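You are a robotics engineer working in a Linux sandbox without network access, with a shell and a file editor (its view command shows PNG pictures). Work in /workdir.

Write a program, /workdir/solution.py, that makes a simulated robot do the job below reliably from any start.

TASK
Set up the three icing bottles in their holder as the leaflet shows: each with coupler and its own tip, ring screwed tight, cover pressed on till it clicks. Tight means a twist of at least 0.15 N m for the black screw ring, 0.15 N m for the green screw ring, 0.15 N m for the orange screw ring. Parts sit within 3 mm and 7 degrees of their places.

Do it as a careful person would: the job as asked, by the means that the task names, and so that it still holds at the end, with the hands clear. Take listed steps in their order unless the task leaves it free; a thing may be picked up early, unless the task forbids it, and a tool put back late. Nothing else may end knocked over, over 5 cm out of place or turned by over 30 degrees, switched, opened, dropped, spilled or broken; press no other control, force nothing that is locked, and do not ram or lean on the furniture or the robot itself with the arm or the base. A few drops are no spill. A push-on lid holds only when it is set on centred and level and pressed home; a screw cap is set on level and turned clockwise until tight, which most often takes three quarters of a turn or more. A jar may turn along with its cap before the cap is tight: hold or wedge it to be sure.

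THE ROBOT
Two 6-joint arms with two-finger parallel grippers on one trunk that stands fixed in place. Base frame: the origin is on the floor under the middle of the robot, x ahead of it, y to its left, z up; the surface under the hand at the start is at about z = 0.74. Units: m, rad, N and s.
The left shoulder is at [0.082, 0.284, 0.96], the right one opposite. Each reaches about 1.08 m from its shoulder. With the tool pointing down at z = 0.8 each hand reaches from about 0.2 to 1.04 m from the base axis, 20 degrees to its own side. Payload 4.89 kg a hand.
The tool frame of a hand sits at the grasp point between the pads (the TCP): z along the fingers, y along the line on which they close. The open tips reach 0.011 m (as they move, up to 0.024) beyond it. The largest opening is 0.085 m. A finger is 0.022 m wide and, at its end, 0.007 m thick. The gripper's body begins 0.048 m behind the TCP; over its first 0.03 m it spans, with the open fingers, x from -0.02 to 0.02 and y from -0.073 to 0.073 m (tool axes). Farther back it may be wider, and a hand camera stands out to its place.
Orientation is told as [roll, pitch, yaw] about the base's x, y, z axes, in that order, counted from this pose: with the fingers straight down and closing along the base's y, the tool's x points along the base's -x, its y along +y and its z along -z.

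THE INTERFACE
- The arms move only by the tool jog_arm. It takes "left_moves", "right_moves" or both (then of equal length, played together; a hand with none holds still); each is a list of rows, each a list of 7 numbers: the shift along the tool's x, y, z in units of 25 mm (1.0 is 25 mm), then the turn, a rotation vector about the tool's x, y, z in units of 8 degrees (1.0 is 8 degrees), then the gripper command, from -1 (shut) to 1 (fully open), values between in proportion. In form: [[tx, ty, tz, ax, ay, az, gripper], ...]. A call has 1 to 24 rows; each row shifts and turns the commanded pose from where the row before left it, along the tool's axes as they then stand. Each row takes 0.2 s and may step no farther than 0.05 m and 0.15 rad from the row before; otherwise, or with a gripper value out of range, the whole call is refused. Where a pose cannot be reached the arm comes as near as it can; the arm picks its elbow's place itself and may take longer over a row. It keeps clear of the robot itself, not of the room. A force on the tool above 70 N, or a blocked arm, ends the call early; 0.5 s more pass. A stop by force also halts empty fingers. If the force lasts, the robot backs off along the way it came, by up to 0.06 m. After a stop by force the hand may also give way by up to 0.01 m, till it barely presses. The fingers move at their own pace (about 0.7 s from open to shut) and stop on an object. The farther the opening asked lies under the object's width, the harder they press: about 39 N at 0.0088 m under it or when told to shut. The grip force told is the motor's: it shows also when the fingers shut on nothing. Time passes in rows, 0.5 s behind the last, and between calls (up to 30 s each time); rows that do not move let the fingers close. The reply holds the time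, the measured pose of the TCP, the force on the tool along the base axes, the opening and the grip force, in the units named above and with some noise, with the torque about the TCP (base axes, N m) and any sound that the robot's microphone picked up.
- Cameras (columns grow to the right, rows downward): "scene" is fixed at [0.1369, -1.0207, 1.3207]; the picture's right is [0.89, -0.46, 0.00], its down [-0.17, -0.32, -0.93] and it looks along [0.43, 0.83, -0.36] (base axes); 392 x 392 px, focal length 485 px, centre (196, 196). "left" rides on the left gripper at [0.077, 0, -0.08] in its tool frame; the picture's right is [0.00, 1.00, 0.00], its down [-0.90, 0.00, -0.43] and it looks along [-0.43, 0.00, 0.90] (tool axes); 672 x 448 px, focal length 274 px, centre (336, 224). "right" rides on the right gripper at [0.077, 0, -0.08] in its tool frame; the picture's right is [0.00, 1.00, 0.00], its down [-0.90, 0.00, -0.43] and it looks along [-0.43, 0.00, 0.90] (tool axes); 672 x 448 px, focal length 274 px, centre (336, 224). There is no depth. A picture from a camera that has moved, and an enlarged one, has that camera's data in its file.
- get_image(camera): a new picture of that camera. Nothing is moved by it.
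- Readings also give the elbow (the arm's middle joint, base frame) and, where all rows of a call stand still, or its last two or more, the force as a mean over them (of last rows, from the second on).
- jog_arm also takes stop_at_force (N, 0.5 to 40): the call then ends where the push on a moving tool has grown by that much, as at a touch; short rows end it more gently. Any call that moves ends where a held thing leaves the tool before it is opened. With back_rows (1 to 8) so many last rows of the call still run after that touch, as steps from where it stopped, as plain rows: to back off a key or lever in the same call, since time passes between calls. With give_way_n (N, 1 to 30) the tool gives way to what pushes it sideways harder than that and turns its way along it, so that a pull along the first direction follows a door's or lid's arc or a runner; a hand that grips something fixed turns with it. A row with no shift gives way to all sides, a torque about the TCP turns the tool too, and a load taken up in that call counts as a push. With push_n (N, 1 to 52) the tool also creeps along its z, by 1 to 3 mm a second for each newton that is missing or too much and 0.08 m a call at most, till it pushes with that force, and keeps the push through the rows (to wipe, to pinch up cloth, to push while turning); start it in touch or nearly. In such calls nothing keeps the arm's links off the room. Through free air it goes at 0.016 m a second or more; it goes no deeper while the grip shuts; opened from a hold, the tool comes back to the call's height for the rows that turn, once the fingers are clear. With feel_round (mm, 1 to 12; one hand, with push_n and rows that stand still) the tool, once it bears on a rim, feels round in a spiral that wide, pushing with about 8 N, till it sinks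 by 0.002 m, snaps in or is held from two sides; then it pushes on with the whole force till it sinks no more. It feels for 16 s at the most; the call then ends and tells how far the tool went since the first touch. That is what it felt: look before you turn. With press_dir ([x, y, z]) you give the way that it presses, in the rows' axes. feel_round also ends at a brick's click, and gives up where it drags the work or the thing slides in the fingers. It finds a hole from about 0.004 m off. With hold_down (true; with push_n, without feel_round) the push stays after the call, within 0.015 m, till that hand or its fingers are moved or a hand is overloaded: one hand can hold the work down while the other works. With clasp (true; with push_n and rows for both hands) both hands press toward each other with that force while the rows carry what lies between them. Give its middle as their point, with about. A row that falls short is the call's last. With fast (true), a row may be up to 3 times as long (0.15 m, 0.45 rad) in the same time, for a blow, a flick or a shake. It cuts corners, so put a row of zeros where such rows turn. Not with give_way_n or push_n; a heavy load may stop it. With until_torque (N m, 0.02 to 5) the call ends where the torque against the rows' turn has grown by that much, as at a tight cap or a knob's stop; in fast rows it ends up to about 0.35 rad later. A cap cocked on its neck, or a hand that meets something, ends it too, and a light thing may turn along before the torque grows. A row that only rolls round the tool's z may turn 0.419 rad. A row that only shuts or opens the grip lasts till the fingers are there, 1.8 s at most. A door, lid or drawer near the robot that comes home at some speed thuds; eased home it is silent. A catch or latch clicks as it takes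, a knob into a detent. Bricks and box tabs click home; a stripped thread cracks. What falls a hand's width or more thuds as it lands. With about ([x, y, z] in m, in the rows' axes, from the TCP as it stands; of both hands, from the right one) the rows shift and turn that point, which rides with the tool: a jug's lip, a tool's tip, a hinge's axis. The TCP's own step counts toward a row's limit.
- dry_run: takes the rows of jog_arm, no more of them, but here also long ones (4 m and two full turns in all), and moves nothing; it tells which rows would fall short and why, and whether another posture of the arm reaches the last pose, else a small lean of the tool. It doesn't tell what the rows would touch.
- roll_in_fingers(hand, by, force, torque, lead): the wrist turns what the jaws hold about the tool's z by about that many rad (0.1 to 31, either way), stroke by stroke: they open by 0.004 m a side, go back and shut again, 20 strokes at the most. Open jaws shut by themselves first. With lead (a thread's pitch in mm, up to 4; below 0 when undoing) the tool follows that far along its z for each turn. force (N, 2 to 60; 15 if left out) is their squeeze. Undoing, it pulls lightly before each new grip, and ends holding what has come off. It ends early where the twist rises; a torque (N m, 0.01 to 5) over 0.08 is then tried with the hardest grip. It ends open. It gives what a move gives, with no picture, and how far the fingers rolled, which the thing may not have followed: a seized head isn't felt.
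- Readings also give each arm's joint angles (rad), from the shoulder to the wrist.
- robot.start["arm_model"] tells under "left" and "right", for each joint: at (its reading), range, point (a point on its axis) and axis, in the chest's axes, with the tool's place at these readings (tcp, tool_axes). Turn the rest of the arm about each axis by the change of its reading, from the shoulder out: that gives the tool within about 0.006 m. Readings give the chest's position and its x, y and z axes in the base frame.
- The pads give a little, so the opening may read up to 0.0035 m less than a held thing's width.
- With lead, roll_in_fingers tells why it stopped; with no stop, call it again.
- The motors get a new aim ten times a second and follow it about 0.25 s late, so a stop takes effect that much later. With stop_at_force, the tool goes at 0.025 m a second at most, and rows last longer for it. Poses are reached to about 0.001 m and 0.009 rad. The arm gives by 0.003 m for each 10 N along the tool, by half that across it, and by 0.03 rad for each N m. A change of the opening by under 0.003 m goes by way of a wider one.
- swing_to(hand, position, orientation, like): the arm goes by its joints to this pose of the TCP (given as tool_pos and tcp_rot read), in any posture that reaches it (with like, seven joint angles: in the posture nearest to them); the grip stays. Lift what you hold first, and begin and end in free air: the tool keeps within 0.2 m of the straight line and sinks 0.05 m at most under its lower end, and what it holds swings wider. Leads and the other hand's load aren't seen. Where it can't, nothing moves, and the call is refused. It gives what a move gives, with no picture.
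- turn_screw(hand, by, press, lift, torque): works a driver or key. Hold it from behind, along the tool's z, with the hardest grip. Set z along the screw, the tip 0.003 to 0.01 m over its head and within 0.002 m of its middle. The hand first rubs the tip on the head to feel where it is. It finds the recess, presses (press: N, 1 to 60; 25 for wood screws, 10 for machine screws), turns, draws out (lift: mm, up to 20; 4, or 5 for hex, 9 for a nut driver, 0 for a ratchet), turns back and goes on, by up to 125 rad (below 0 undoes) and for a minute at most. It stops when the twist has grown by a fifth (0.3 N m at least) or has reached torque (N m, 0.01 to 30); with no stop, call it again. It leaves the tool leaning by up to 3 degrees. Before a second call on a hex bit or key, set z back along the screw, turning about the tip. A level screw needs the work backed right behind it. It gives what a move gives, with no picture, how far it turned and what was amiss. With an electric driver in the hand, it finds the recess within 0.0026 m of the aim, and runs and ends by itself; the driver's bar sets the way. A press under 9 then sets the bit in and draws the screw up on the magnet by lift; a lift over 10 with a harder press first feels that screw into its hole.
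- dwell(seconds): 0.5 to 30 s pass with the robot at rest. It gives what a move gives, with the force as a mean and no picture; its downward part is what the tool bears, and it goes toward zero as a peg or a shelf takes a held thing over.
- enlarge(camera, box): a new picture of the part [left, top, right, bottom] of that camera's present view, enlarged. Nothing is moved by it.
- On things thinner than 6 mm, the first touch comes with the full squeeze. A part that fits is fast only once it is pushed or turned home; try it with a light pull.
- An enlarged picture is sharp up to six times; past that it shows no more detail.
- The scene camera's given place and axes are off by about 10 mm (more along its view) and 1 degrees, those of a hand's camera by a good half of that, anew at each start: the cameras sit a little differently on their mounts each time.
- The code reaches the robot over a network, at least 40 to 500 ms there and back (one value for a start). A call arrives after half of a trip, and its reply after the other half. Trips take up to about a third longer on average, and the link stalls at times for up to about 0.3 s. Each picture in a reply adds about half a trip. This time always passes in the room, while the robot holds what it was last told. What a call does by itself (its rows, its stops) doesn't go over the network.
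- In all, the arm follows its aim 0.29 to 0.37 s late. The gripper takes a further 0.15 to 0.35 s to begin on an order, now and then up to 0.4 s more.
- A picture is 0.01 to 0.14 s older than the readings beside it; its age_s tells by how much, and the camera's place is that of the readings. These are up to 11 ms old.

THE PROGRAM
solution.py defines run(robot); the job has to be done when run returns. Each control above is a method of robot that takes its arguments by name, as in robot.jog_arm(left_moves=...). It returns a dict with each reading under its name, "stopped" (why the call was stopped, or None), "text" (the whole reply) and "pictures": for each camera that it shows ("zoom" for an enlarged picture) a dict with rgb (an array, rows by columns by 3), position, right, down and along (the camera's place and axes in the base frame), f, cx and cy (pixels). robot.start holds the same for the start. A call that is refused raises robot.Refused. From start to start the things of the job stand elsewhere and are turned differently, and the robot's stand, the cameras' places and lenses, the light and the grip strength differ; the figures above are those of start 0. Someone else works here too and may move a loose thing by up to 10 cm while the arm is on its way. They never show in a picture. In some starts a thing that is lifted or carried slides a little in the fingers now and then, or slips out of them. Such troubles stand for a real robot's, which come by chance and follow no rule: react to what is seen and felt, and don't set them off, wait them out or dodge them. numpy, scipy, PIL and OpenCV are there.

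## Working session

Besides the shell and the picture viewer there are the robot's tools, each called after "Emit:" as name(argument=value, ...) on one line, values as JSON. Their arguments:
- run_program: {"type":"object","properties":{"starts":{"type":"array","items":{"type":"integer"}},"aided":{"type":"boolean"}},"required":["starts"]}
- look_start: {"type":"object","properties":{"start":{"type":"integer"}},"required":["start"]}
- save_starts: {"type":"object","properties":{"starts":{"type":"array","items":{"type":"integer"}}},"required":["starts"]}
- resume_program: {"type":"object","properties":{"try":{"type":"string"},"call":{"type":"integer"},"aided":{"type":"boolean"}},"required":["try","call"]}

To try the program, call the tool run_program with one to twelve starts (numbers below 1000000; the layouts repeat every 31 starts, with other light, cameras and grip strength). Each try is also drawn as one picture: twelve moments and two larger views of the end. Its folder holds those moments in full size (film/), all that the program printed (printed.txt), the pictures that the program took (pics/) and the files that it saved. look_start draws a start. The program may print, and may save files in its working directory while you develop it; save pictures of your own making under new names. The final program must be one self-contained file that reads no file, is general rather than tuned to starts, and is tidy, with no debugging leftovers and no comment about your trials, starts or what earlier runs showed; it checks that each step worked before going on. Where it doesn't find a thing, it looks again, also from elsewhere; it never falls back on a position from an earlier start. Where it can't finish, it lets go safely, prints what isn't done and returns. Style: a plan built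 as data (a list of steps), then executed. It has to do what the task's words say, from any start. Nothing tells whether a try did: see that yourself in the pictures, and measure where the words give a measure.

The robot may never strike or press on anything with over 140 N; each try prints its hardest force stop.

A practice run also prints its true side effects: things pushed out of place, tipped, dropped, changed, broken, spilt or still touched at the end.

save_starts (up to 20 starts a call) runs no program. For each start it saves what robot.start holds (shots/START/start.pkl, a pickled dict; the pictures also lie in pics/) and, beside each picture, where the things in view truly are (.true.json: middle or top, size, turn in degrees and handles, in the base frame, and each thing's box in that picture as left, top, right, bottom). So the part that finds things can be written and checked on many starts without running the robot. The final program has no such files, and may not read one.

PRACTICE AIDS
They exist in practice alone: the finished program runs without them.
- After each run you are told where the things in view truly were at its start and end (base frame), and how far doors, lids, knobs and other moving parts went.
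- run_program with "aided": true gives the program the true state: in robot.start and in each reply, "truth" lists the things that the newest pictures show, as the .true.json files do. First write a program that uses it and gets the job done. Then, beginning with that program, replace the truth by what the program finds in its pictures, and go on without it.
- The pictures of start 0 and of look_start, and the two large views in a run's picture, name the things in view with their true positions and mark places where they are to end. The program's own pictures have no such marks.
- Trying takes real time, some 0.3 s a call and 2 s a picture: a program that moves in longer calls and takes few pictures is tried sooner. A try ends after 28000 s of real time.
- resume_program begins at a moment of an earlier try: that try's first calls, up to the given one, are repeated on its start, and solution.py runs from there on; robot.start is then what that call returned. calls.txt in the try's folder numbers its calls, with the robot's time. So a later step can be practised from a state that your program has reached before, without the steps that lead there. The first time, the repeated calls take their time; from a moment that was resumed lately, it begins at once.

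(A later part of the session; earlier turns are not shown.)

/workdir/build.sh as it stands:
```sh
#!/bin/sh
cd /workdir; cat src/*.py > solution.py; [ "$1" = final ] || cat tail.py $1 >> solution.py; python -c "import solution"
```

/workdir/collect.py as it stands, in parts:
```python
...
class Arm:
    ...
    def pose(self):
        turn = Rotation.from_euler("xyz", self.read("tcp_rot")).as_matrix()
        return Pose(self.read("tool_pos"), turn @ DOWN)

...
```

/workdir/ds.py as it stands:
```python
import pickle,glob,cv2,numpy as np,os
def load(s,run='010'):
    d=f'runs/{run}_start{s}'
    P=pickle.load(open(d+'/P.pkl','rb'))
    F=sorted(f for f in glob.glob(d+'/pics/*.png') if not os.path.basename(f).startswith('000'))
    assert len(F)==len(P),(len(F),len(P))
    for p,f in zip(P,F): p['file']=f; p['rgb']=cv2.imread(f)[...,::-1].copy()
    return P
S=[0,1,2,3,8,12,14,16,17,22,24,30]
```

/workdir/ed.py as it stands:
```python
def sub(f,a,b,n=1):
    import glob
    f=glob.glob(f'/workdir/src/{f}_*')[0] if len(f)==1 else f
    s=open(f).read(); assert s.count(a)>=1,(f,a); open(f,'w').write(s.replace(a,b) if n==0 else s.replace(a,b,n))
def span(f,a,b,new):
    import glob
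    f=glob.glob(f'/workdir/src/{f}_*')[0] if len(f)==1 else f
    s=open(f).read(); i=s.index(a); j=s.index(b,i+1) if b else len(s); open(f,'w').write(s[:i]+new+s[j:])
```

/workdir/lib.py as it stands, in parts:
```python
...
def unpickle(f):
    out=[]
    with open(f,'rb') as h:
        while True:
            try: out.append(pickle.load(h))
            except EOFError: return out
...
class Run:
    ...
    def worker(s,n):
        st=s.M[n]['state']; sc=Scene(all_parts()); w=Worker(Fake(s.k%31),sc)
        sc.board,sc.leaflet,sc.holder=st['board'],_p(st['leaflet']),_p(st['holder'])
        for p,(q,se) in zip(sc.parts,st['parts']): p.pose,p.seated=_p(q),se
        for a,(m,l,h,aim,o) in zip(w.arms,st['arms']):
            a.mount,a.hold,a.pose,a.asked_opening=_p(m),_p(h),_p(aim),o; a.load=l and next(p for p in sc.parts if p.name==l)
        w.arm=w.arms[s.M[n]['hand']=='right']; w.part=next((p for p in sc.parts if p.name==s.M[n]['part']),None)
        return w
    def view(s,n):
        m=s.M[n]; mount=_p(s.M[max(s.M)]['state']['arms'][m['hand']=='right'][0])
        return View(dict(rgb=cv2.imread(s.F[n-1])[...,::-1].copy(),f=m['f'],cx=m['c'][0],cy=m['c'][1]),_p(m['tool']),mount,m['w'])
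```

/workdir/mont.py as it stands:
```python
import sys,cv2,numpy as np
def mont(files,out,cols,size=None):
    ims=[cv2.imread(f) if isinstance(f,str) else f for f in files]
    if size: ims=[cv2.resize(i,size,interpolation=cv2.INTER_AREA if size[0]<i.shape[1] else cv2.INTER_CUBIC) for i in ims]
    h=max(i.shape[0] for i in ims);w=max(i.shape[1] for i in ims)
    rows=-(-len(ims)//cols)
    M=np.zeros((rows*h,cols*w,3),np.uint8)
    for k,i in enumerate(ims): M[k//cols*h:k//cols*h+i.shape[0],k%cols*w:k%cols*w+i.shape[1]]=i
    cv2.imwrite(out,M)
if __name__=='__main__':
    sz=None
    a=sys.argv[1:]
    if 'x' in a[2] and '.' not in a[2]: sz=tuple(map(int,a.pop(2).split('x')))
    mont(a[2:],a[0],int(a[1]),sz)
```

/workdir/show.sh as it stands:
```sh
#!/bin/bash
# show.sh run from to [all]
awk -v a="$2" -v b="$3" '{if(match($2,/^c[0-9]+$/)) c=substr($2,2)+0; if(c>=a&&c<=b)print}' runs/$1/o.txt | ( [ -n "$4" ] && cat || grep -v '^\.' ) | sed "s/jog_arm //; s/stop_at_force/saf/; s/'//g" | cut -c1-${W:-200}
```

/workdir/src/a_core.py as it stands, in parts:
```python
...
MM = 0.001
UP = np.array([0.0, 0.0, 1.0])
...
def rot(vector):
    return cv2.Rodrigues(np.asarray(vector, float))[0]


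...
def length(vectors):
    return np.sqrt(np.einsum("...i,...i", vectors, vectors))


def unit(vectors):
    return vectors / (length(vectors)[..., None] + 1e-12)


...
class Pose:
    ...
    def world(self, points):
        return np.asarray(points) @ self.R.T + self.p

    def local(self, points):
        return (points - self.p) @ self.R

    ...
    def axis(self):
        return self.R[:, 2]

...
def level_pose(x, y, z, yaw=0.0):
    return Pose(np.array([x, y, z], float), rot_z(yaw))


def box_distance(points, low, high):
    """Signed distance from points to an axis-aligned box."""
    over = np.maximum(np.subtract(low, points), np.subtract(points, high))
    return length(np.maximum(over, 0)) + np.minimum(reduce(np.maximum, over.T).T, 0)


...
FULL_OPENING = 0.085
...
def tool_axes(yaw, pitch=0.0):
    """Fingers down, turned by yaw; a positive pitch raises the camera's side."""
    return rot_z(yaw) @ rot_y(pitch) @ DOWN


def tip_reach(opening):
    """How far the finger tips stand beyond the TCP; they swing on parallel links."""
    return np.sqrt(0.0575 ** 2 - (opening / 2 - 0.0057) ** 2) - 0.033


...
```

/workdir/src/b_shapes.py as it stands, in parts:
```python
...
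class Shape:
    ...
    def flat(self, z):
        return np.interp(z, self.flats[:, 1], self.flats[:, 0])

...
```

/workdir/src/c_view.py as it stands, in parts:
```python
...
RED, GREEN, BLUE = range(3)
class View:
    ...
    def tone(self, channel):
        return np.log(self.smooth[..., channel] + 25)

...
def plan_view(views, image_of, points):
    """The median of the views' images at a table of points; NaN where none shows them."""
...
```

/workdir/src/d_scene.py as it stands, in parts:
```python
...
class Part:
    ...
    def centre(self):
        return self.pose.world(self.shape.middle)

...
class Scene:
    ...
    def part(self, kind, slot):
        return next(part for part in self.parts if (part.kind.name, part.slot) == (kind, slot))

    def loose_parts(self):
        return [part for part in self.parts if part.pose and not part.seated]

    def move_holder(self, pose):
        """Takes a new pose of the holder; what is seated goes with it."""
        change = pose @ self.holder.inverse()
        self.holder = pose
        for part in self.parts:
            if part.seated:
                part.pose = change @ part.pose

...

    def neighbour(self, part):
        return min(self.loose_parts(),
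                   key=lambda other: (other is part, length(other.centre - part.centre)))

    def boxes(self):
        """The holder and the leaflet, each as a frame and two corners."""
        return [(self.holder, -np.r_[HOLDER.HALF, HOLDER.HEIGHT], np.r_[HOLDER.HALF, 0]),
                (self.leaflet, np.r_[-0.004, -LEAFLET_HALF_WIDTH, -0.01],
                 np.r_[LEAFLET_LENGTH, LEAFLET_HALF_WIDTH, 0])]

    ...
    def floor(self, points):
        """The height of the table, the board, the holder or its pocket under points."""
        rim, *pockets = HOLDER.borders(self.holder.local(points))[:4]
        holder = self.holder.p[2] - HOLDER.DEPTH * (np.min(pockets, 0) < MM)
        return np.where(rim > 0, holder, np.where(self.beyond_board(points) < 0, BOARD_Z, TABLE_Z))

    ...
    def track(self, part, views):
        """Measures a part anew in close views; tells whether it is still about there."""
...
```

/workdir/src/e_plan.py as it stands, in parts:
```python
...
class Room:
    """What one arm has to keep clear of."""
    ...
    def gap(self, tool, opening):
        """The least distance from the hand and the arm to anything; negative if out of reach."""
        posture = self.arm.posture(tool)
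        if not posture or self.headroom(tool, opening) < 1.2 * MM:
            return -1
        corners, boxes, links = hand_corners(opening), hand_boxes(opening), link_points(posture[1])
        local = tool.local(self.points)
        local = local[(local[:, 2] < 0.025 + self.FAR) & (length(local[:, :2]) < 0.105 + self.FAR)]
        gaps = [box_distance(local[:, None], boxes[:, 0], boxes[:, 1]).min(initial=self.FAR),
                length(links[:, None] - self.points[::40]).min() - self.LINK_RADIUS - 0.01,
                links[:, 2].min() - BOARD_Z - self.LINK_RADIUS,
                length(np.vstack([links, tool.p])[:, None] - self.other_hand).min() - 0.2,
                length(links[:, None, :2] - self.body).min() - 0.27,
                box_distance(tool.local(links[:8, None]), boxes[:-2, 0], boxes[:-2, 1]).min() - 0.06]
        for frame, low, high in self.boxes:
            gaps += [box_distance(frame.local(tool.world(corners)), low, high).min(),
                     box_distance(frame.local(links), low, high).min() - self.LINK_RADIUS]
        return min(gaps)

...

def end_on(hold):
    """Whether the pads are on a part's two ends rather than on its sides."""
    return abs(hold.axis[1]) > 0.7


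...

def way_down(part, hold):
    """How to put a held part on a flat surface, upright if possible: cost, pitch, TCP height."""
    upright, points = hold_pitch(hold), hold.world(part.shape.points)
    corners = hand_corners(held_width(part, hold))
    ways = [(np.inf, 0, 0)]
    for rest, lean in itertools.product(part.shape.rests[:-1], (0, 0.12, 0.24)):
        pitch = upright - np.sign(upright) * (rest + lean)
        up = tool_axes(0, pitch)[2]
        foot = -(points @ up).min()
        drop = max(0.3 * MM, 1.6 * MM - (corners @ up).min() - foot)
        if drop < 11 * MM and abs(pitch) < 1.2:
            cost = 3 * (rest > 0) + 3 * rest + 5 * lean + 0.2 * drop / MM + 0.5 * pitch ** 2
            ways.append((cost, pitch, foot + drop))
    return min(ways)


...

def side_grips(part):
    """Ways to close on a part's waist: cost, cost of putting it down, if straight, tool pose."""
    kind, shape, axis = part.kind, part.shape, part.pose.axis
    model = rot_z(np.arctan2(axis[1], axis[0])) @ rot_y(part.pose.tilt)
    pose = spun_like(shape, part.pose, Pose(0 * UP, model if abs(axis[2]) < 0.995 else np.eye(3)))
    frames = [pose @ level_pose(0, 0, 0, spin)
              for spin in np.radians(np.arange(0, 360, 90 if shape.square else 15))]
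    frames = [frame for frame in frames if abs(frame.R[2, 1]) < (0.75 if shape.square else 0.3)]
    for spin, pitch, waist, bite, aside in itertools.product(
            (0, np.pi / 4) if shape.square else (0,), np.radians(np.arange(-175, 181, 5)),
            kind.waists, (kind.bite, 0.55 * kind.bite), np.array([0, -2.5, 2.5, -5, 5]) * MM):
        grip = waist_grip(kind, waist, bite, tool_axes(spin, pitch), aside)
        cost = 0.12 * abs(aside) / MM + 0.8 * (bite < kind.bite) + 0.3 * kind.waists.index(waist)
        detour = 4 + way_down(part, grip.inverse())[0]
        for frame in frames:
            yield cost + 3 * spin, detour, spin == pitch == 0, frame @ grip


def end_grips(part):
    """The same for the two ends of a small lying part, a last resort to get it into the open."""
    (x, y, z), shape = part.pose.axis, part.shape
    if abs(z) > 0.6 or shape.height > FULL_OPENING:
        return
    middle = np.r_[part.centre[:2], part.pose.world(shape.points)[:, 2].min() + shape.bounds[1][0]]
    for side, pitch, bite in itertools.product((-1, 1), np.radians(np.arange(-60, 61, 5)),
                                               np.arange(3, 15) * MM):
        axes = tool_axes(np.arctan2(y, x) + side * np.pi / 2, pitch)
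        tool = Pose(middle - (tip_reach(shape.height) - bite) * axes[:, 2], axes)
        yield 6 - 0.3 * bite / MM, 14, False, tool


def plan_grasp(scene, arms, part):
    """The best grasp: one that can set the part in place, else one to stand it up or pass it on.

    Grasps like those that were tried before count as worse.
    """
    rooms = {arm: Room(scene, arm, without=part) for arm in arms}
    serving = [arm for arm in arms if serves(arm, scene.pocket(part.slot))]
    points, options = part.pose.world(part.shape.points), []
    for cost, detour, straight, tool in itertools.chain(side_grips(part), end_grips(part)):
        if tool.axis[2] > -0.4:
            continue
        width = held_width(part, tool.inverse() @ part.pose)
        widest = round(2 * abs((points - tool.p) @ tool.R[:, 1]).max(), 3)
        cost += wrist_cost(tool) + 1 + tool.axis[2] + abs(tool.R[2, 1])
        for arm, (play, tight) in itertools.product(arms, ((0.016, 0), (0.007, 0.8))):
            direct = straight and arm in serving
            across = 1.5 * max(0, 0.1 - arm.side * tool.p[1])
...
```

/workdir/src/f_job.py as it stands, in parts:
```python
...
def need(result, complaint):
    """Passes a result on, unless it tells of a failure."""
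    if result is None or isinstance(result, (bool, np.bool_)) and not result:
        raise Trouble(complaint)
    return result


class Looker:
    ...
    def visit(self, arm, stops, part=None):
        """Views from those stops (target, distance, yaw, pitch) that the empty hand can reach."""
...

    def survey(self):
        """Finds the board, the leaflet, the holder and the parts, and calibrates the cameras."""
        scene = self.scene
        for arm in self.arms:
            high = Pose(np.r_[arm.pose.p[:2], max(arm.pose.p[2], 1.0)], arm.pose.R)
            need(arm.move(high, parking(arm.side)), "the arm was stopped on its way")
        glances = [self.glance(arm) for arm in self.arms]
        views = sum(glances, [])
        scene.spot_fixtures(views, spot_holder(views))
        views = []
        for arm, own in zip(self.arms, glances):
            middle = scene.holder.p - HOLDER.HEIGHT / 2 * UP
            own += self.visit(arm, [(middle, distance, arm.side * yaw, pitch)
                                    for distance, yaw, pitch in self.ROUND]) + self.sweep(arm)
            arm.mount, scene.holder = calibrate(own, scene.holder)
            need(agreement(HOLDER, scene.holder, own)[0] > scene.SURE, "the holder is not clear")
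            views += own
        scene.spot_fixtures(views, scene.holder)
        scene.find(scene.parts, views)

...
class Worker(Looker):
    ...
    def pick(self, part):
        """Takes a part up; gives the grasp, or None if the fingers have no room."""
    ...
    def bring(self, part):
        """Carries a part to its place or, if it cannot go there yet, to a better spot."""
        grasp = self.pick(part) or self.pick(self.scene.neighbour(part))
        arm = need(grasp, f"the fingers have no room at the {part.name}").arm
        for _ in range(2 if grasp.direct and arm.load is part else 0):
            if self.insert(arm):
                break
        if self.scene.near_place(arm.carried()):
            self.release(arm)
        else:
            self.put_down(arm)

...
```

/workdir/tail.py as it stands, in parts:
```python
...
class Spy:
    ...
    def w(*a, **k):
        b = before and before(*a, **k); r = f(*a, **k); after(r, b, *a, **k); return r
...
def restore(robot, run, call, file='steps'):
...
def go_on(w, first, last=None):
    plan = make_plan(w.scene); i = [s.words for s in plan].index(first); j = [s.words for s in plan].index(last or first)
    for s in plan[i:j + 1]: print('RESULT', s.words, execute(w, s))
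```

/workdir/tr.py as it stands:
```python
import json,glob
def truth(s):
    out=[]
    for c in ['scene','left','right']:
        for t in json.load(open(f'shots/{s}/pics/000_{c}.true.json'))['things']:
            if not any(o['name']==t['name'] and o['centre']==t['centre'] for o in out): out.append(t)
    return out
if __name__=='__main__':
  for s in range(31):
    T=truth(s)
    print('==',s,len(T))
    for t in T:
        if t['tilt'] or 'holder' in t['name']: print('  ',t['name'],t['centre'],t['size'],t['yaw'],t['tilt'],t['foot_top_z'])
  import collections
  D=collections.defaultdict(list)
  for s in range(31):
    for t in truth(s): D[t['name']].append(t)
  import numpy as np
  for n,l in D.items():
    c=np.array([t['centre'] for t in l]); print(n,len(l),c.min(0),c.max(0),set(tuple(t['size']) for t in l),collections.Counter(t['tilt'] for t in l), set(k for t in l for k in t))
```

```bash
cd /workdir && cat > e_.py <<'E'
from ed import *
span('e','def end_on','def way_down','''def crosswise(hold):
    """Whether the pads are across a part's length rather than on its waist."""
    return abs(hold.axis[1]) > 0.2


def hold_pitch(hold):
    """The tool's pitch at which a held part stands upright, if it can."""
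    return 0.0 if crosswise(hold) else np.arctan2(hold.axis[0], -hold.axis[2])


def centred(part, hold):
    """A part's pose in the tool frame once the pads have closed on its waist and squared it up."""
    if crosswise(hold):
        return hold
    axes = rot(np.cross(hold.axis, unit(hold.axis * [1, 0, 1]))) @ hold.R
    waist = part.kind.waists[0] * UP
    return Pose(hold.world(waist) * [1, 0, 1] - axes @ waist, axes)


def held_width(part, hold):
    """The gap between the pads; a square part is wider across its corners."""
    if crosswise(hold):
        return round(np.ptp(part.shape.points @ hold.R[1]), 3)
    extra = 2 * part.shape.flat(0) * (abs(unit(hold.R[1, :2])).sum() - 1)
    return round(part.kind.width + extra, 4)


''')
span('e','def end_grips','def plan_grasp','''def cross_grips(part):
    """The same across the length of a small lying part: a last resort to get it into the open."""
    shape, points = part.shape, part.pose.world(part.shape.points)
    middle = np.r_[part.centre[:2], points[:, 2].min() + shape.bounds[1][0]]
    for yaw, pitch, bite in itertools.product(np.radians(np.arange(0, 360, 10)),
                                              np.linspace(-0.8, 0.8, 11), np.arange(3, 15, 2) * MM):
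        axes = tool_axes(yaw, pitch)
        lengthwise, span = abs(part.pose.axis @ axes[:, 1]), (points - middle) @ axes[:, 1]
        if lengthwise > 0.3 and shape.height < FULL_OPENING:
            offset = [0, (span.min() + span.max()) / 2, bite - tip_reach(np.ptp(span))]
            yield 7 - 0.3 * bite / MM - lengthwise, 14, False, Pose(middle + axes @ offset, axes)


''')
sub('e','side_grips(part), end_grips(part)','waist_grips(part), cross_grips(part)')
sub('e','def side_grips','def waist_grips')
E
python e_.py; cat > t_26.py <<'E'
from lib import *
R=Run('019_start26'); w=R.worker(167); sc=w.scene; p=sc.part('cover',-1)
V=[R.view(k) for k in (165,166)]
print(sc.track(p,V),p.pose.p*1e3,np.degrees(p.pose.tilt),p.pose.axis)
t0=time.time(); g=plan_grasp(sc,w.arms,p); print(g and (g.tool.p,g.tool.axis,g.tool.R[:,1]@p.pose.axis,g.width,g.opening,Room(sc,g.arm,p).gap(g.tool,g.opening)), time.time()-t0)
print([(e['call'],e['words']) for e in unpickle(R.d+'/steps.pkl')][-3:])
E
python t_26.py; time python t_plan.py 0 1 2 3 8 12 14 16 17 22 24 30
```

```text
True [ 891.16 -362.63  761.58] 105.85812401969652 [-0.84 -0.46 -0.27]
(array([ 0.88, -0.38,  0.77]), array([ 0.08,  0.45, -0.89]), np.float64(0.7514462788951459), np.float64(0.041), np.float64(0.057), np.float64(0.009738491257403198)) 3.7479190826416016
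[(505, 'screw the orange ring tight'), (524, 'fit the black cover'), (1386, 'take the hands away')]
== 0 ['l', 'lr', 'lr']
  black bottle   l tilt 90 hold -45 lean 45 gap 30.0 open 60 [ 0.    0.   10.14] -> tilt 0 drop 0.3 3 3 2s
  green cover    r tilt 180 hold 145 lean 35 gap 9.2 open 46 [-0.    0.   18.74] -> tilt 92 drop 0.3 3 3 3s
  green cover    r tilt 92 hold -55 lean 37 gap 6.5 open 46 [ 4.1  -0.   21.61] -> tilt 7 drop 0.3 3 3 2s
== 1 ['r', 'lr', 'lr']
  coupler for th l tilt 0 hold 0 lean 0 gap 25.1 open 43 [ 0.   0.  20.5] -> tilt 0 drop 0.3 3 3 1s
  coupler for th l tilt 12 hold 0 lean 12 gap 4.6 open 43 [ 5.   0.  20.5] direct 3 3 1s
  coupler for th r tilt 62 hold -45 lean 17 gap 3.6 open 43 [ 5.   0.  20.5] -> tilt 0 drop 0.3 3 3 1s
  black ring     r tilt 26 hold 0 lean 26 gap 5.6 open 53 [ 0.   -0.   18.15] direct 3 3 0s
== 2 ['', '', '']
  pull left [ 0.1  -0.03 -1.  ] [-45.96  38.57   0.  ] ['l', 'l', 'r']
  orange bottle  l tilt 0 hold 0 lean 0 gap 30.0 open 60 [ 0.    0.   10.14] -> tilt 0 drop 0.3 3 3 2s
  coupler for th l tilt 125 hold 125 lean 12 gap 14.6 open 43 [ 0.   0.  20.5] -> tilt 62 drop 0.6 3 3 2s
  coupler for th r tilt 62 hold 25 lean 37 gap 12.5 open 43 [ 0.  -0.  20.5] -> tilt 0 drop 0.3 3 3 1s
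  green ring     l tilt 31 hold 0 lean 31 gap 5.4 open 53 [-0.   -0.   18.15] direct 3 3 1s
  black cover    r tilt 0 hold 0 lean 0 gap 29.9 open 46 [ 0.    0.   18.74] -> tilt 0 drop 0.3 3 3 2s
  green cover    r tilt 107 hold -55 lean 52 gap 8.6 open 46 [ 4.1   0.   21.61] -> tilt 7 drop 0.3 3 3 2s
== 3 ['lr', 'lr', 'lr']
  silver round t r tilt 107 hold 100 lean 7 gap 2.5 open 37 [-5.   -0.   21.42] -> tilt 108 drop 0.3 3 3 2s
  silver round t l tilt 108 hold 70 lean 38 gap 30.0 open 37 [ 0.   -0.   21.42] -> tilt 7 drop 6.0 3 3 1s
  pink star tip  r tilt 101 hold -40 lean 61 gap 9.9 open 37 [-2.5   0.   21.42] -> tilt 0 drop 7.1 3 3 1s
== 8 ['lr', 'lr', 'lr']
  coupler for th l tilt 62 hold 0 lean 62 gap 8.7 open 43 [-2.5  0.  20.5] direct 3 3 0s
  pink star tip  r tilt 101 hold -35 lean 66 gap 5.5 open 37 [-2.5  -0.   22.77] -> tilt 0 drop 5.2 3 3 1s
  green ring     l tilt 31 hold 0 lean 31 gap 5.0 open 53 [-0.   -0.   18.15] direct 3 3 1s
== 12 ['lr', 'lr', 'lr']
  black bottle   l tilt 90 hold -90 lean 0 gap 6.5 open 60 [-30.5    0.    10.14] -> tilt 90 drop 0.3 3 3 2s
  black bottle   l tilt 90 hold -45 lean 45 gap 30.0 open 60 [ 0.    0.   10.14] -> tilt 0 drop 0.3 3 3 1s
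  gold grass tip r tilt 99 hold -95 lean 4 gap 5.9 open 37 [ 5.    0.   21.42] -> tilt 99 drop 0.3 3 3 1s
  gold grass tip r tilt 99 hold -50 lean 49 gap 14.9 open 37 [-2.5   0.   21.42] -> tilt 7 drop 6.3 3 3 1s
  green ring     r tilt 24 hold 0 lean 24 gap 5.4 open 53 [-0.   -0.   18.15] direct 3 3 1s
  green cover    r tilt 107 hold -50 lean 57 gap 9.9 open 46 [ 3.83 -0.   21.96] -> tilt 0 drop 1.2 3 3 2s
== 14 ['lr', 'lr', 'lr']
  black bottle   l tilt 90 hold -40 lean 50 gap 30.0 open 60 [-0.   -0.   10.14] -> tilt 0 drop 0.3 3 3 1s
  coupler for th l tilt 62 hold -55 lean 15 gap 5.5 open 43 [ 5.  -0.  20.5] -> tilt 7 drop 0.3 3 3 2s
  coupler for th l tilt 62 hold 15 lean 47 gap 6.9 open 43 [-0.  -0.  20.5] -> tilt 0 drop 0.3 3 3 1s
  silver round t l tilt 0 hold -5 lean 5 gap 7.0 open 37 [-2.5   0.   21.42] -> tilt 0 drop 0.3 3 3 2s
== 16 ['lr', 'lr', 'l']
  coupler for th l tilt 125 hold 80 lean 47 gap 28.8 open 34 [ 5.   -0.   22.08] -> tilt 14 drop 5.9 3 3 2s
  black ring     r tilt 35 hold -10 lean 25 gap 4.8 open 53 [ 0.   -0.   18.15] -> tilt 0 drop 0.4 3 3 1s
== 17 ['l', 'lr', 'lr']
  black bottle   l tilt 66 hold -70 lean 4 gap 6.3 open 60 [ 0.   -0.   10.14] -> tilt 7 drop 0.3 3 3 1s
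  silver round t r tilt 0 hold 0 lean 0 gap 11.6 open 37 [ 0.    0.   21.42] -> tilt 0 drop 0.3 3 3 1s
== 22 ['lr', 'lr', 'lr']
  silver round t r tilt 109 hold -110 lean 1 gap 24.5 open 37 [ 0.    0.   21.42] -> tilt 108 drop 0.3 3 3 1s
  silver round t l tilt 108 hold 70 lean 38 gap 29.7 open 37 [ 0.   -0.   21.42] -> tilt 7 drop 6.0 3 3 1s
  black ring     r tilt 26 hold 0 lean 26 gap 5.8 open 53 [-0.   -0.   18.15] direct 3 3 1s
  orange cover   r tilt 179 hold 135 lean 44 gap 28.9 open 46 [ 0.    0.   18.74] -> tilt 92 drop 0.3 3 3 2s
  orange cover   r tilt 92 hold 50 lean 42 gap 13.8 open 46 [-3.83  0.   21.96] -> tilt 0 drop 0.3 3 3 1s
== 24 ['l', 'lr', 'lr']
  green bottle   l tilt 90 hold 40 lean 50 gap 30.0 open 72 [ 0.   -0.   10.14] -> tilt 0 drop 0.3 3 3 2s
  silver round t r tilt 0 hold 0 lean 0 gap 11.0 open 37 [ 0.    0.   21.42] -> tilt 0 drop 0.3 3 3 1s
  green ring     l tilt 26 hold -0 lean 26 gap 5.9 open 53 [-0.    0.   18.15] direct 3 3 0s
  orange cover   r tilt 0 hold -10 lean 10 gap 11.5 open 46 [ 0.87  0.   23.67] -> tilt 0 drop 0.3 3 3 2s
== 30 ['lr', 'lr', 'lr']
  green bottle   l tilt 90 hold -110 lean 20 gap 30.0 open 60 [-0.    0.   10.14] -> tilt 90 drop 0.3 3 3 2s
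  green bottle   l tilt 90 hold -70 lean 20 gap 30.0 open 60 [-0.   -0.   10.14] -> tilt 7 drop 0.3 3 3 2s
  coupler for th l tilt 0 hold -5 lean 5 gap 18.0 open 43 [-0.   0.  20.5] -> tilt 0 drop 0.3 3 3 1s
  black ring     r tilt 33 hold 0 lean 33 gap 5.9 open 53 [ 0.    0.   18.15] direct 3 3 1s
  green ring     r tilt 33 hold 0 lean 33 gap 5.3 open 53 [ 0.    0.   18.15] direct 3 3 1s
  orange ring    r tilt 28 hold -35 lean 17 gap 8.1 open 53 [ 0.    0.   18.15] -> tilt 7 drop 1.1 3 3 1s
real	3m44.463s
user	3m43.717s
sys	0m0.664s
```

```bash
cd /workdir && cat > e_.py <<'E'
from ed import *
span('d','    def neighbour','    def boxes','''    def neighbour(self, part):
        """The loose part that is nearest to a part, if one is near enough to be in the way."""
        gaps = {other: length(other.centre - part.centre) - other.shape.radius - part.shape.radius
                for other in self.loose_parts() if other is not part}
        return min((other for other in gaps if gaps[other] < 0.04), key=gaps.get, default=None)

''')
sub('f','''        grasp = self.pick(part) or self.pick(self.scene.neighbour(part))
        arm = need(grasp, f"the fingers have no room at the {part.name}").arm
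''','''        hemmed_in = f"the fingers have no room at the {part.name}"
        grasp = self.pick(part) or self.pick(need(self.scene.neighbour(part), hemmed_in))
        arm = need(grasp, hemmed_in).arm
''')
E
python e_.py; cat > x.py <<'E'
def _run(robot):
    w = restore(robot, '019_start26', 524)
    go_on(w, 'fit the black cover', 'fit the orange cover')
E
./build.sh x.py; grep -h "has moved\|slipped\|missed" runs/01[459]_*/o.txt | sort | uniq -c | sort -rn | head -30
```

```text
      6 fit the silver round tip: the silver round tip has slipped
      6 fit the silver round tip: the silver round tip has moved
      6 fit the black bottle: the fingers missed the holder
      4 fit the coupler for the black bottle: the coupler for the black bottle has slipped
      2 fit the silver round tip: the fingers missed the silver round tip
      2 fit the coupler for the green bottle: the coupler for the green bottle has moved
      2 fit the black cover: the black cover has moved
      2 fit the black bottle: the black bottle has moved
      1 fit the pink star tip: the pink star tip has moved
      1 fit the orange ring: the orange ring has moved
      1 fit the coupler for the orange bottle: the fingers missed the coupler for the orange bottle
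      1 fit the coupler for the orange bottle: the coupler for the orange bottle has slipped
      1 fit the coupler for the green bottle: the fingers missed the coupler for the green bottle
      1 fit the coupler for the black bottle: the fingers missed the coupler for the black bottle
```

Emit:
resume_program(try="019_start26", call=524, aided=true)

```text
start 26: the program ran to its end; ended at 1383 s after 130 calls; force stops 0; side effects: none; picture: runs/020_start26/film.png
truly, at the start (base frame, m): bottle holder middle [0.63, -0.092, 0.768], turned -90.0 degrees; black icing bottle middle [0.724, 0.124, 0.798], turned 177.0 degrees; tip coupler middle [0.447, -0.174, 0.751], turned 178.0 degrees; silver round tip middle [0.519, -0.347, 0.769], turned 139.0 degrees; green icing bottle middle [0.476, 0.129, 0.798], turned -155.0 degrees; tip coupler middle [0.481, 0.281, 0.763], turned 19.0 degrees; gold grass tip middle [0.571, -0.312, 0.765], turned 25.0 degrees; orange icing bottle middle [0.633, 0.226, 0.798], turned 34.0 degrees; tip coupler middle [0.807, -0.069, 0.753], turned -102.0 degrees; pink star tip middle [0.79, 0.012, 0.769], turned 13.0 degrees; black screw ring middle [0.514, -0.04, 0.763], turned -67.0 degrees; black tip cover middle [0.878, -0.371, 0.754], turned -74.0 degrees; green screw ring middle [0.491, -0.426, 0.763], turned 127.0 degrees; green tip cover middle [0.723, -0.195, 0.769], turned -98.0 degrees; orange screw ring middle [0.532, -0.103, 0.763], turned -175.0 degrees; orange tip cover middle [0.469, -0.279, 0.769], turned 165.0 degrees
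truly, at the end (base frame, m): bottle holder middle [0.63, -0.092, 0.768], turned -90.0 degrees; black icing bottle middle [0.63, -0.008, 0.806], turned -179.0 degrees; silver round tip middle [0.63, -0.008, 0.871], turned 140.0 degrees; green icing bottle middle [0.629, -0.092, 0.806], turned 180.0 degrees; gold grass tip middle [0.629, -0.092, 0.867], turned 28.0 degrees; orange icing bottle middle [0.63, -0.176, 0.806], turned -1.0 degrees; pink star tip middle [0.63, -0.176, 0.871], turned -80.0 degrees; black screw ring middle [0.63, -0.008, 0.853], turned -61.0 degrees; black tip cover middle [0.63, -0.008, 0.875], turned -12.0 degrees; green screw ring middle [0.629, -0.092, 0.853], turned 113.0 degrees; green tip cover middle [0.629, -0.092, 0.875], turned -127.0 degrees; orange screw ring middle [0.63, -0.176, 0.853], turned 165.0 degrees; orange tip cover middle [0.63, -0.176, 0.875], turned -135.0 degrees; icing board middle [0.63, -0.092, 0.746], turned -90.0 degrees; icing leaflet middle [0.962, -0.145, 0.873], turned -97.0 degrees
```

```bash
cd /workdir && W=170 ./show.sh 020_start26 0 75; grep -h -B1 "has slipped" runs/01[459]_*/o.txt | cut -c1-170 | head -24;  grep -l "has slipped" runs/01[459]_*/o.txt
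```

```text
# c0 p0 0s fit the black cover real 0 cpu 1
t c4 p2 1159s track black cover True 2 0.82 0.86 [892.1 -362.6 759.6] t108.0 d[-0.0 -0.8 -0.0]   TRUE black tip co [1.0 -0.4 -0.0] t108
t c8 p4 1164s track black cover True 2 0.78 0.80 [891.9 -362.5 759.6] t108.0 d[-0.2 0.1 0.0]   TRUE black tip co [1.1 -0.3 -0.0] t108
g c8 p4 1164s grasp black cover right direct=False lean18 hold0 open56 [878.5 -375.2 766.6]
t c10 p5 1172s still True 0.78  TRUE black tip co [1.1 -0.3 -0.0] t108
t c22 p7 1198s track black cover True 2 0.51 0.91 [639.6 148.6 771.1] t107.3 d[-6.5 -1.9 3.4]   TRUE black tip co [0.6 0.2 0.2] t108
t c26 p9 1203s track black cover True 2 0.82 0.87 [639.2 148.7 772.6] t109.7 d[-0.3 0.0 1.5]   TRUE black tip co [0.6 0.2 -0.5] t108
g c26 p9 1203s grasp black cover left direct=False lean50 hold60 open46 [614.4 139.4 780.3]
t c30 p10 1217s still True 0.59  TRUE black tip co [0.6 0.2 -0.5] t108
! c36 p10 1234s l {saf: 4} [626.4 149.6 775.3] F[0.1 0.4 -0.2] M[-0.03 -0.03 -0.02] w29.4   stopped in row 3 (left hand): the force on the tool changed by as much as was 
t c42 p12 1243s track black cover True 2 0.89 0.93 [609.7 143.9 752.0] t0.0 d[-1.6 -0.3 -1.2]   TRUE black tip co [0.3 0.1 -1.0] t0
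t c46 p14 1248s track black cover True 2 0.93 0.93 [609.8 143.6 752.0] t0.0 d[0.1 -0.3 -0.0]   TRUE black tip co [0.2 0.4 -1.0] t0
g c46 p14 1248s grasp black cover left direct=True lean0 hold0 open46 [609.8 143.6 778.7]
t c48 p15 1253s still True 0.92  TRUE black tip co [0.2 0.4 -1.0] t0
t c54 p16 1263s holder True [0.92 0.31] [0.37 -0.33 0.0] -0.05
t c55 p17 1263s track black ring True 1 0.86 [629.8 -7.9 842.0] t0.0 d[-0.1 -0.0 0.0] seat[-1.0 -0.1 -7.5]  TRUE black screw  [0.2 -0.1 -0.0] t0
t c56 p18 1263s held black cover 0.89 0.87 max0.87 d[-0.02 0.09 -0.0] ax[-0.2 -0.0 -57.3]  TRUE black tip co [0.4 0.1 -1.0] t0
! c62 p18 1274s l {push_n: 4} [629.7 -7.9 884.6] F[0.2 0.6 5.0] M[-0.06 0.05 -0.01] w30.1  snap 
t c68 p20 1281s track black cover True 2 0.74 0.92 [629.5 -7.5 859.3] t0.7 d[-0.3 0.4 1.3]   TRUE black tip co [0.7 -0.5 -2.3] t0
RESULT fit the black cover True
# c68 p20 1281s fit the green cover real 99 cpu 11
t c72 p22 1287s track green cover True 2 0.85 0.92 [723.1 -194.8 752.0] t0.0 d[-0.1 0.7 0.0]   TRUE green tip co [-0.1 -0.2 -1.0] t0
t c348 p123 644s held silver round  0.15 0.28 max0.21 None  TRUE silver round [0.4 -0.2 -0.2] t0
fit the silver round tip: the silver round tip has slipped
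--
t c372 p131 692s held silver round  0.24 0.18 max0.25 None  TRUE silver round [-0.5 -0.3 0.3] t0
fit the silver round tip: the silver round tip has slipped
--
t c394 p139 732s held silver round  0.19 0.15 max0.15 None  TRUE silver round [0.1 -0.2 -0.3] t1
fit the silver round tip: the silver round tip has slipped
--
t c416 p147 772s held silver round  0.22 0.17 max0.20 None  TRUE silver round [-0.3 -0.3 0.7] t0
fit the silver round tip: the silver round tip has slipped
--
t c438 p155 815s held silver round  0.15 0.28 max0.30 None  TRUE silver round [-0.3 0.6 -1.2] t0
fit the silver round tip: the silver round tip has slipped
--
t c460 p163 857s held silver round  0.07 0.13 max0.24 None  TRUE silver round [0.9 0.2 0.2] t1
fit the silver round tip: the silver round tip has slipped
--
t c196 p71 428s held coupler for t 0.35 0.33 max0.33 None  TRUE tip coupler [0.3 0.3 -0.4] t0
fit the coupler for the black bottle: the coupler for the black bottle has slipped
--
t c317 p104 671s held coupler for t 0.37 0.37 max0.37 None  TRUE tip coupler [0.1 0.0 -0.2] t1
fit the coupler for the orange bottle: the coupler for the orange bottle has slipped
--
runs/014_start43/o.txt
runs/014_start47/o.txt
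runs/014_start48/o.txt
```

```bash
cd /workdir && cat > x.py <<'E'
def _run(robot):
    w = restore(robot, '019_start26', 524)
    sc = w.scene
    sc.move_holder(sc.holder @ level_pose(0.07, 0.04, 0, 0.2))
    go_on(w, 'fit the green cover')
    sc.move_holder(sc.holder @ level_pose(-0.084, 0.0, 0, 0.0))
    go_on(w, 'fit the orange cover')
    sc.move_holder(sc.holder @ level_pose(0.012, 0.004, 0, 0.02))
    go_on(w, 'screw the black ring tight')
E
./build.sh x.py
```

```text
(no output)
```

Emit:
resume_program(try="019_start26", call=524, aided=true)

```text
start 26: the program ran to its end; ended at 1409 s after 125 calls; force stops 0; side effects: none; picture: runs/021_start26/film.png
truly, at the start (base frame, m): bottle holder middle [0.63, -0.092, 0.768], turned -90.0 degrees; black icing bottle middle [0.724, 0.124, 0.798], turned 177.0 degrees; tip coupler middle [0.447, -0.174, 0.751], turned 178.0 degrees; silver round tip middle [0.519, -0.347, 0.769], turned 139.0 degrees; green icing bottle middle [0.476, 0.129, 0.798], turned -155.0 degrees; tip coupler middle [0.481, 0.281, 0.763], turned 19.0 degrees; gold grass tip middle [0.571, -0.312, 0.765], turned 25.0 degrees; orange icing bottle middle [0.633, 0.226, 0.798], turned 34.0 degrees; tip coupler middle [0.807, -0.069, 0.753], turned -102.0 degrees; pink star tip middle [0.79, 0.012, 0.769], turned 13.0 degrees; black screw ring middle [0.514, -0.04, 0.763], turned -67.0 degrees; black tip cover middle [0.878, -0.371, 0.754], turned -74.0 degrees; green screw ring middle [0.491, -0.426, 0.763], turned 127.0 degrees; green tip cover middle [0.723, -0.195, 0.769], turned -98.0 degrees; orange screw ring middle [0.532, -0.103, 0.763], turned -175.0 degrees; orange tip cover middle [0.469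, -0.279, 0.769], turned 165.0 degrees
truly, at the end (base frame, m): bottle holder middle [0.63, -0.092, 0.768], turned -90.0 degrees; black icing bottle middle [0.63, -0.008, 0.806], turned -178.0 degrees; silver round tip middle [0.63, -0.008, 0.871], turned 141.0 degrees; green icing bottle middle [0.63, -0.092, 0.806], turned 180.0 degrees; gold grass tip middle [0.629, -0.092, 0.867], turned 28.0 degrees; orange icing bottle middle [0.63, -0.176, 0.806], turned -1.0 degrees; black screw ring middle [0.63, -0.008, 0.853], turned -64.0 degrees; black tip cover middle [0.878, -0.371, 0.754], turned -74.0 degrees; green screw ring middle [0.63, -0.092, 0.853], turned 113.0 degrees; green tip cover middle [0.723, -0.195, 0.769], turned -98.0 degrees; orange screw ring middle [0.63, -0.176, 0.853], turned 165.0 degrees; orange tip cover middle [0.63, -0.176, 0.875], turned 104.0 degrees; icing board middle [0.63, -0.092, 0.746], turned -90.0 degrees; icing leaflet middle [0.962, -0.145, 0.873], turned -97.0 degrees
```

```bash
cd /workdir && W=150 ./show.sh 021_start26 0 750
```

```text
# c0 p0 0s fit the green cover real 0 cpu 0
t c4 p2 1158s track green cover True 2 0.93 0.95 [722.8 -195.1 752.0] t0.0 d[-0.4 0.4 0.0]   TRUE green tip co [0.2 0.1 -1.0] t0
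t c8 p4 1163s track green cover True 2 0.90 0.93 [722.6 -195.0 752.0] t0.0 d[-0.1 0.1 0.0]   TRUE green tip co [0.4 -0.0 -1.0] t0
g c8 p4 1163s grasp green cover None
fit the green cover: the fingers have no room at the green cover
t c12 p6 1183s track green cover True 2 0.73 0.86 [722.7 -194.8 752.0] t0.0 d[0.1 0.2 -0.0]   TRUE green tip co [0.3 -0.2 -1.0] t0
t c16 p8 1188s track green cover True 2 0.91 0.90 [722.7 -195.1 752.0] t0.0 d[0.0 -0.3 -0.0]   TRUE green tip co [0.3 0.1 -1.0] t0
g c16 p8 1188s grasp green cover None
fit the green cover: the fingers have no room at the green cover
t c20 p10 1206s track green cover True 2 0.80 0.87 [722.6 -195.0 752.0] t0.0 d[-0.2 0.0 0.0]   TRUE green tip co [0.4 0.0 -1.0] t0
t c24 p12 1211s track green cover True 2 0.91 0.94 [723.0 -195.1 752.0] t0.0 d[0.4 -0.0 0.0]   TRUE green tip co [-0.0 0.1 -1.0] t0
g c24 p12 1211s grasp green cover None
fit the green cover: the fingers have no room at the green cover
t c28 p14 1225s track green cover True 2 0.93 0.94 [722.8 -195.1 752.0] t0.0 d[-0.2 -0.1 -0.0]   TRUE green tip co [0.2 0.1 -1.0] t0
t c32 p16 1230s track green cover True 2 0.90 0.93 [722.9 -195.0 752.0] t0.0 d[0.1 0.1 0.0]   TRUE green tip co [0.1 -0.0 -1.0] t0
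g c32 p16 1230s grasp green cover None
fit the green cover: the fingers have no room at the green cover
t c36 p18 1247s track green cover True 2 0.83 0.90 [722.6 -195.1 752.0] t0.0 d[-0.2 -0.1 -0.0]   TRUE green tip co [0.4 0.1 -1.0] t0
t c40 p20 1252s track green cover True 2 0.69 0.87 [721.9 -195.3 753.1] t1.1 d[-0.7 -0.3 1.1]   TRUE green tip co [0.8 0.1 -2.1] t0
g c40 p20 1252s grasp green cover None
fit the green cover: the fingers have no room at the green cover
t c44 p22 1268s track green cover True 2 0.72 0.95 [722.9 -195.0 752.0] t0.0 d[0.9 0.3 -1.1]   TRUE green tip co [0.1 0.0 -1.0] t0
t c48 p24 1274s track green cover True 2 0.83 0.96 [722.8 -195.1 752.0] t0.0 d[-0.1 -0.0 0.0]   TRUE green tip co [0.2 0.1 -1.0] t0
g c48 p24 1274s grasp green cover None
fit the green cover: the fingers have no room at the green cover
RESULT fit the green cover False
# c48 p24 1274s fit the orange cover real 136 cpu 72
t c52 p26 1290s track orange cover True 2 0.92 0.92 [468.8 -279.0 752.0] t0.0 d[0.2 0.4 0.0]   TRUE orange tip c [0.2 0.0 -1.0] t0
t c56 p28 1295s track orange cover True 2 0.93 0.94 [468.8 -279.0 752.0] t0.0 d[-0.0 0.0 -0.0]   TRUE orange tip c [0.2 0.0 -1.0] t0
g c56 p28 1295s grasp orange cover right direct=True lean0 hold0 open46 [468.8 -279.0 778.7]
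t c58 p29 1300s still True 0.96  TRUE orange tip c [0.2 0.0 -1.0] t0
t c64 p30 1312s holder False [0.3 0.39] [0.0 0.0 0.0] 0.00
t c74 p35 1327s holder True [0.94 0.36] [-22.82 -12.7 -0.0] -11.57
t c76 p36 1331s holder True [0.93 0.32] [-0.17 0.22 -0.0] 0.09
t c77 p37 1331s track orange ring True 1 0.77 [629.6 -175.8 842.0] t0.0 d[-0.3 0.3 0.0] seat[-0.9 -0.0 -7.5]  TRUE orange screw [0.4 -0.2 0.0] t0
t c78 p38 1331s held orange cover 0.82 0.86 max0.91 d[-0.01 -0.02 -0.0] ax[0.1 0.0 -57.3]  TRUE orange tip c [0.5 0.2 0.1] t1
! c94 p38 1351s r {push_n: 4} [629.4 -176.2 884.5] F[0.5 0.4 4.2] M[0.12 -0.02 0.02] w29.7  snap 
t c100 p40 1359s track orange cover True 2 0.87 0.90 [629.8 -176.4 858.0] t0.0 d[0.3 -0.5 0.0]   TRUE orange tip c [0.2 0.4 -1.0] t0
RESULT fit the orange cover True
# c100 p40 1359s screw the black ring tight real 213 cpu 77
t c102 p41 1362s holder False [0.34 0.44] [0.0 0.0 0.0] 0.00
t c112 p46 1376s holder True [0.92 0.37] [-3.73 11.9 0.0] -1.22
screw the black ring tight: the holder has moved
t c114 p47 1381s holder True [0.94 0.32] [-0.23 -0.11 -0.0] 0.05
! c119 p47 1401s roll_in_fingers r {by: 8} [629.5 -7.9 872.0] F[-0.4 0.2 -0.3] M[0.03 -0.01 0.0] w55.8 0.105  the twist at the wrist rose to the torqu
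t c125 p49 1409s track black ring True 2 0.83 0.83 [629.9 -8.0 842.0] t0.0 d[-0.9 -0.1 -0.0] seat[-0.9 -0.1 -7.5]  TRUE black screw  [0.1 0.0 0.0] t0
RESULT screw the black ring tight True
# c125 p49 1409s end real 255
```

```bash
cd /workdir && awk 'length>100{print FILENAME": "FNR": "$0}' src/*.py; python -m pyflakes --version; python -m flake8 --version; python -m pylint --version 2>&1 | head -1
```

```text
src/c_view.py: 64:         return cv2.remap(image, pixels.astype(np.float32, order="C"), None, how, borderValue=outside)
src/c_view.py: 295:     tones = plan_view(views, lambda view: view.tone(BLUE), np.vstack([p.world(dots) for p in poses]))
src/d_scene.py: 225:         bases = [Pose(np.r_[(spot - turn @ shape.middle)[:2], z - min(shape.points @ turn[2])], turn)
src/e_plan.py: 71:                 box_distance(tool.local(links[:8, None]), boxes[:-2, 0], boxes[:-2, 1]).min() - 0.06]
src/f_job.py: 45:             box = np.array([[x, y] - half, [x, y] + half]) * lens["f"] / z + [lens["cx"], lens["cy"]]
src/f_job.py: 77:         rows = ((0.08, (-0.13, 0.02, 0.17)), (0.25, (0.17, 0.02, -0.13)), (0.42, (-0.13, 0.02, 0.17)))
src/f_job.py: 115:         near = [part for part in self.scene.loose_parts() if length((part.centre - spot)[:2]) < 0.11]
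python3.13: No module named pylint
python3.13: No module named pyflakes
python3.13: No module named flake8
```

```bash
cd /workdir && cat > e_.py <<'E'
from ed import *
sub('c','''        return cv2.remap(image, pixels.astype(np.float32, order="C"), None, how, borderValue=outside)
''','''        places = pixels.astype(np.float32, order="C")
        return cv2.remap(image, places, None, how, borderValue=outside)
''')
sub('c','''    tones = plan_view(views, lambda view: view.tone(BLUE), np.vstack([p.world(dots) for p in poses]))
''','''    spots = np.vstack([pose.world(dots) for pose in poses])
    tones = plan_view(views, lambda view: view.tone(BLUE), spots)
''')
sub('d','''        bases = [Pose(np.r_[(spot - turn @ shape.middle)[:2], z - min(shape.points @ turn[2])], turn)
                 for turn in turns for z in np.unique(self.floor(spot + 1.5 * shifts))]
''','''        bases = [Pose(np.r_[(spot - R @ shape.middle)[:2], z - min(shape.points @ R[2])], R)
                 for R in turns for z in np.unique(self.floor(spot + 1.5 * shifts))]
''')
sub('e','''        local = tool.local(self.points)
''','''        local, forearm = tool.local(self.points), tool.local(links[:8, None])
''')
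sub('e','box_distance(tool.local(links[:8, None]), boxes','box_distance(forearm, boxes')
sub('f','''            box = np.array([[x, y] - half, [x, y] + half]) * lens["f"] / z + [lens["cx"], lens["cy"]]
''','''            box = ([x, y] + np.array([-half, half])) * lens["f"] / z + [lens["cx"], lens["cy"]]
''')
span('f','        rows = ((0.08, (-0.13','    def survey','''        outward = (-0.13, 0.02, 0.17)
        rows = ((0.08, outward), (0.25, outward[::-1]), (0.42, outward))
        return self.visit(arm, [(self.scene.board + [x, arm.side * y, 0], *self.OVERVIEW)
                                for y, row in rows for x in row])

''')
sub('f','''        near = [part for part in self.scene.loose_parts() if length((part.centre - spot)[:2]) < 0.11]
''','''        near = [part for part in self.scene.loose_parts()
                if length((part.centre - spot)[:2]) < 0.11]
''')
E
python e_.py; ./build.sh
```

```text
(no output)
```

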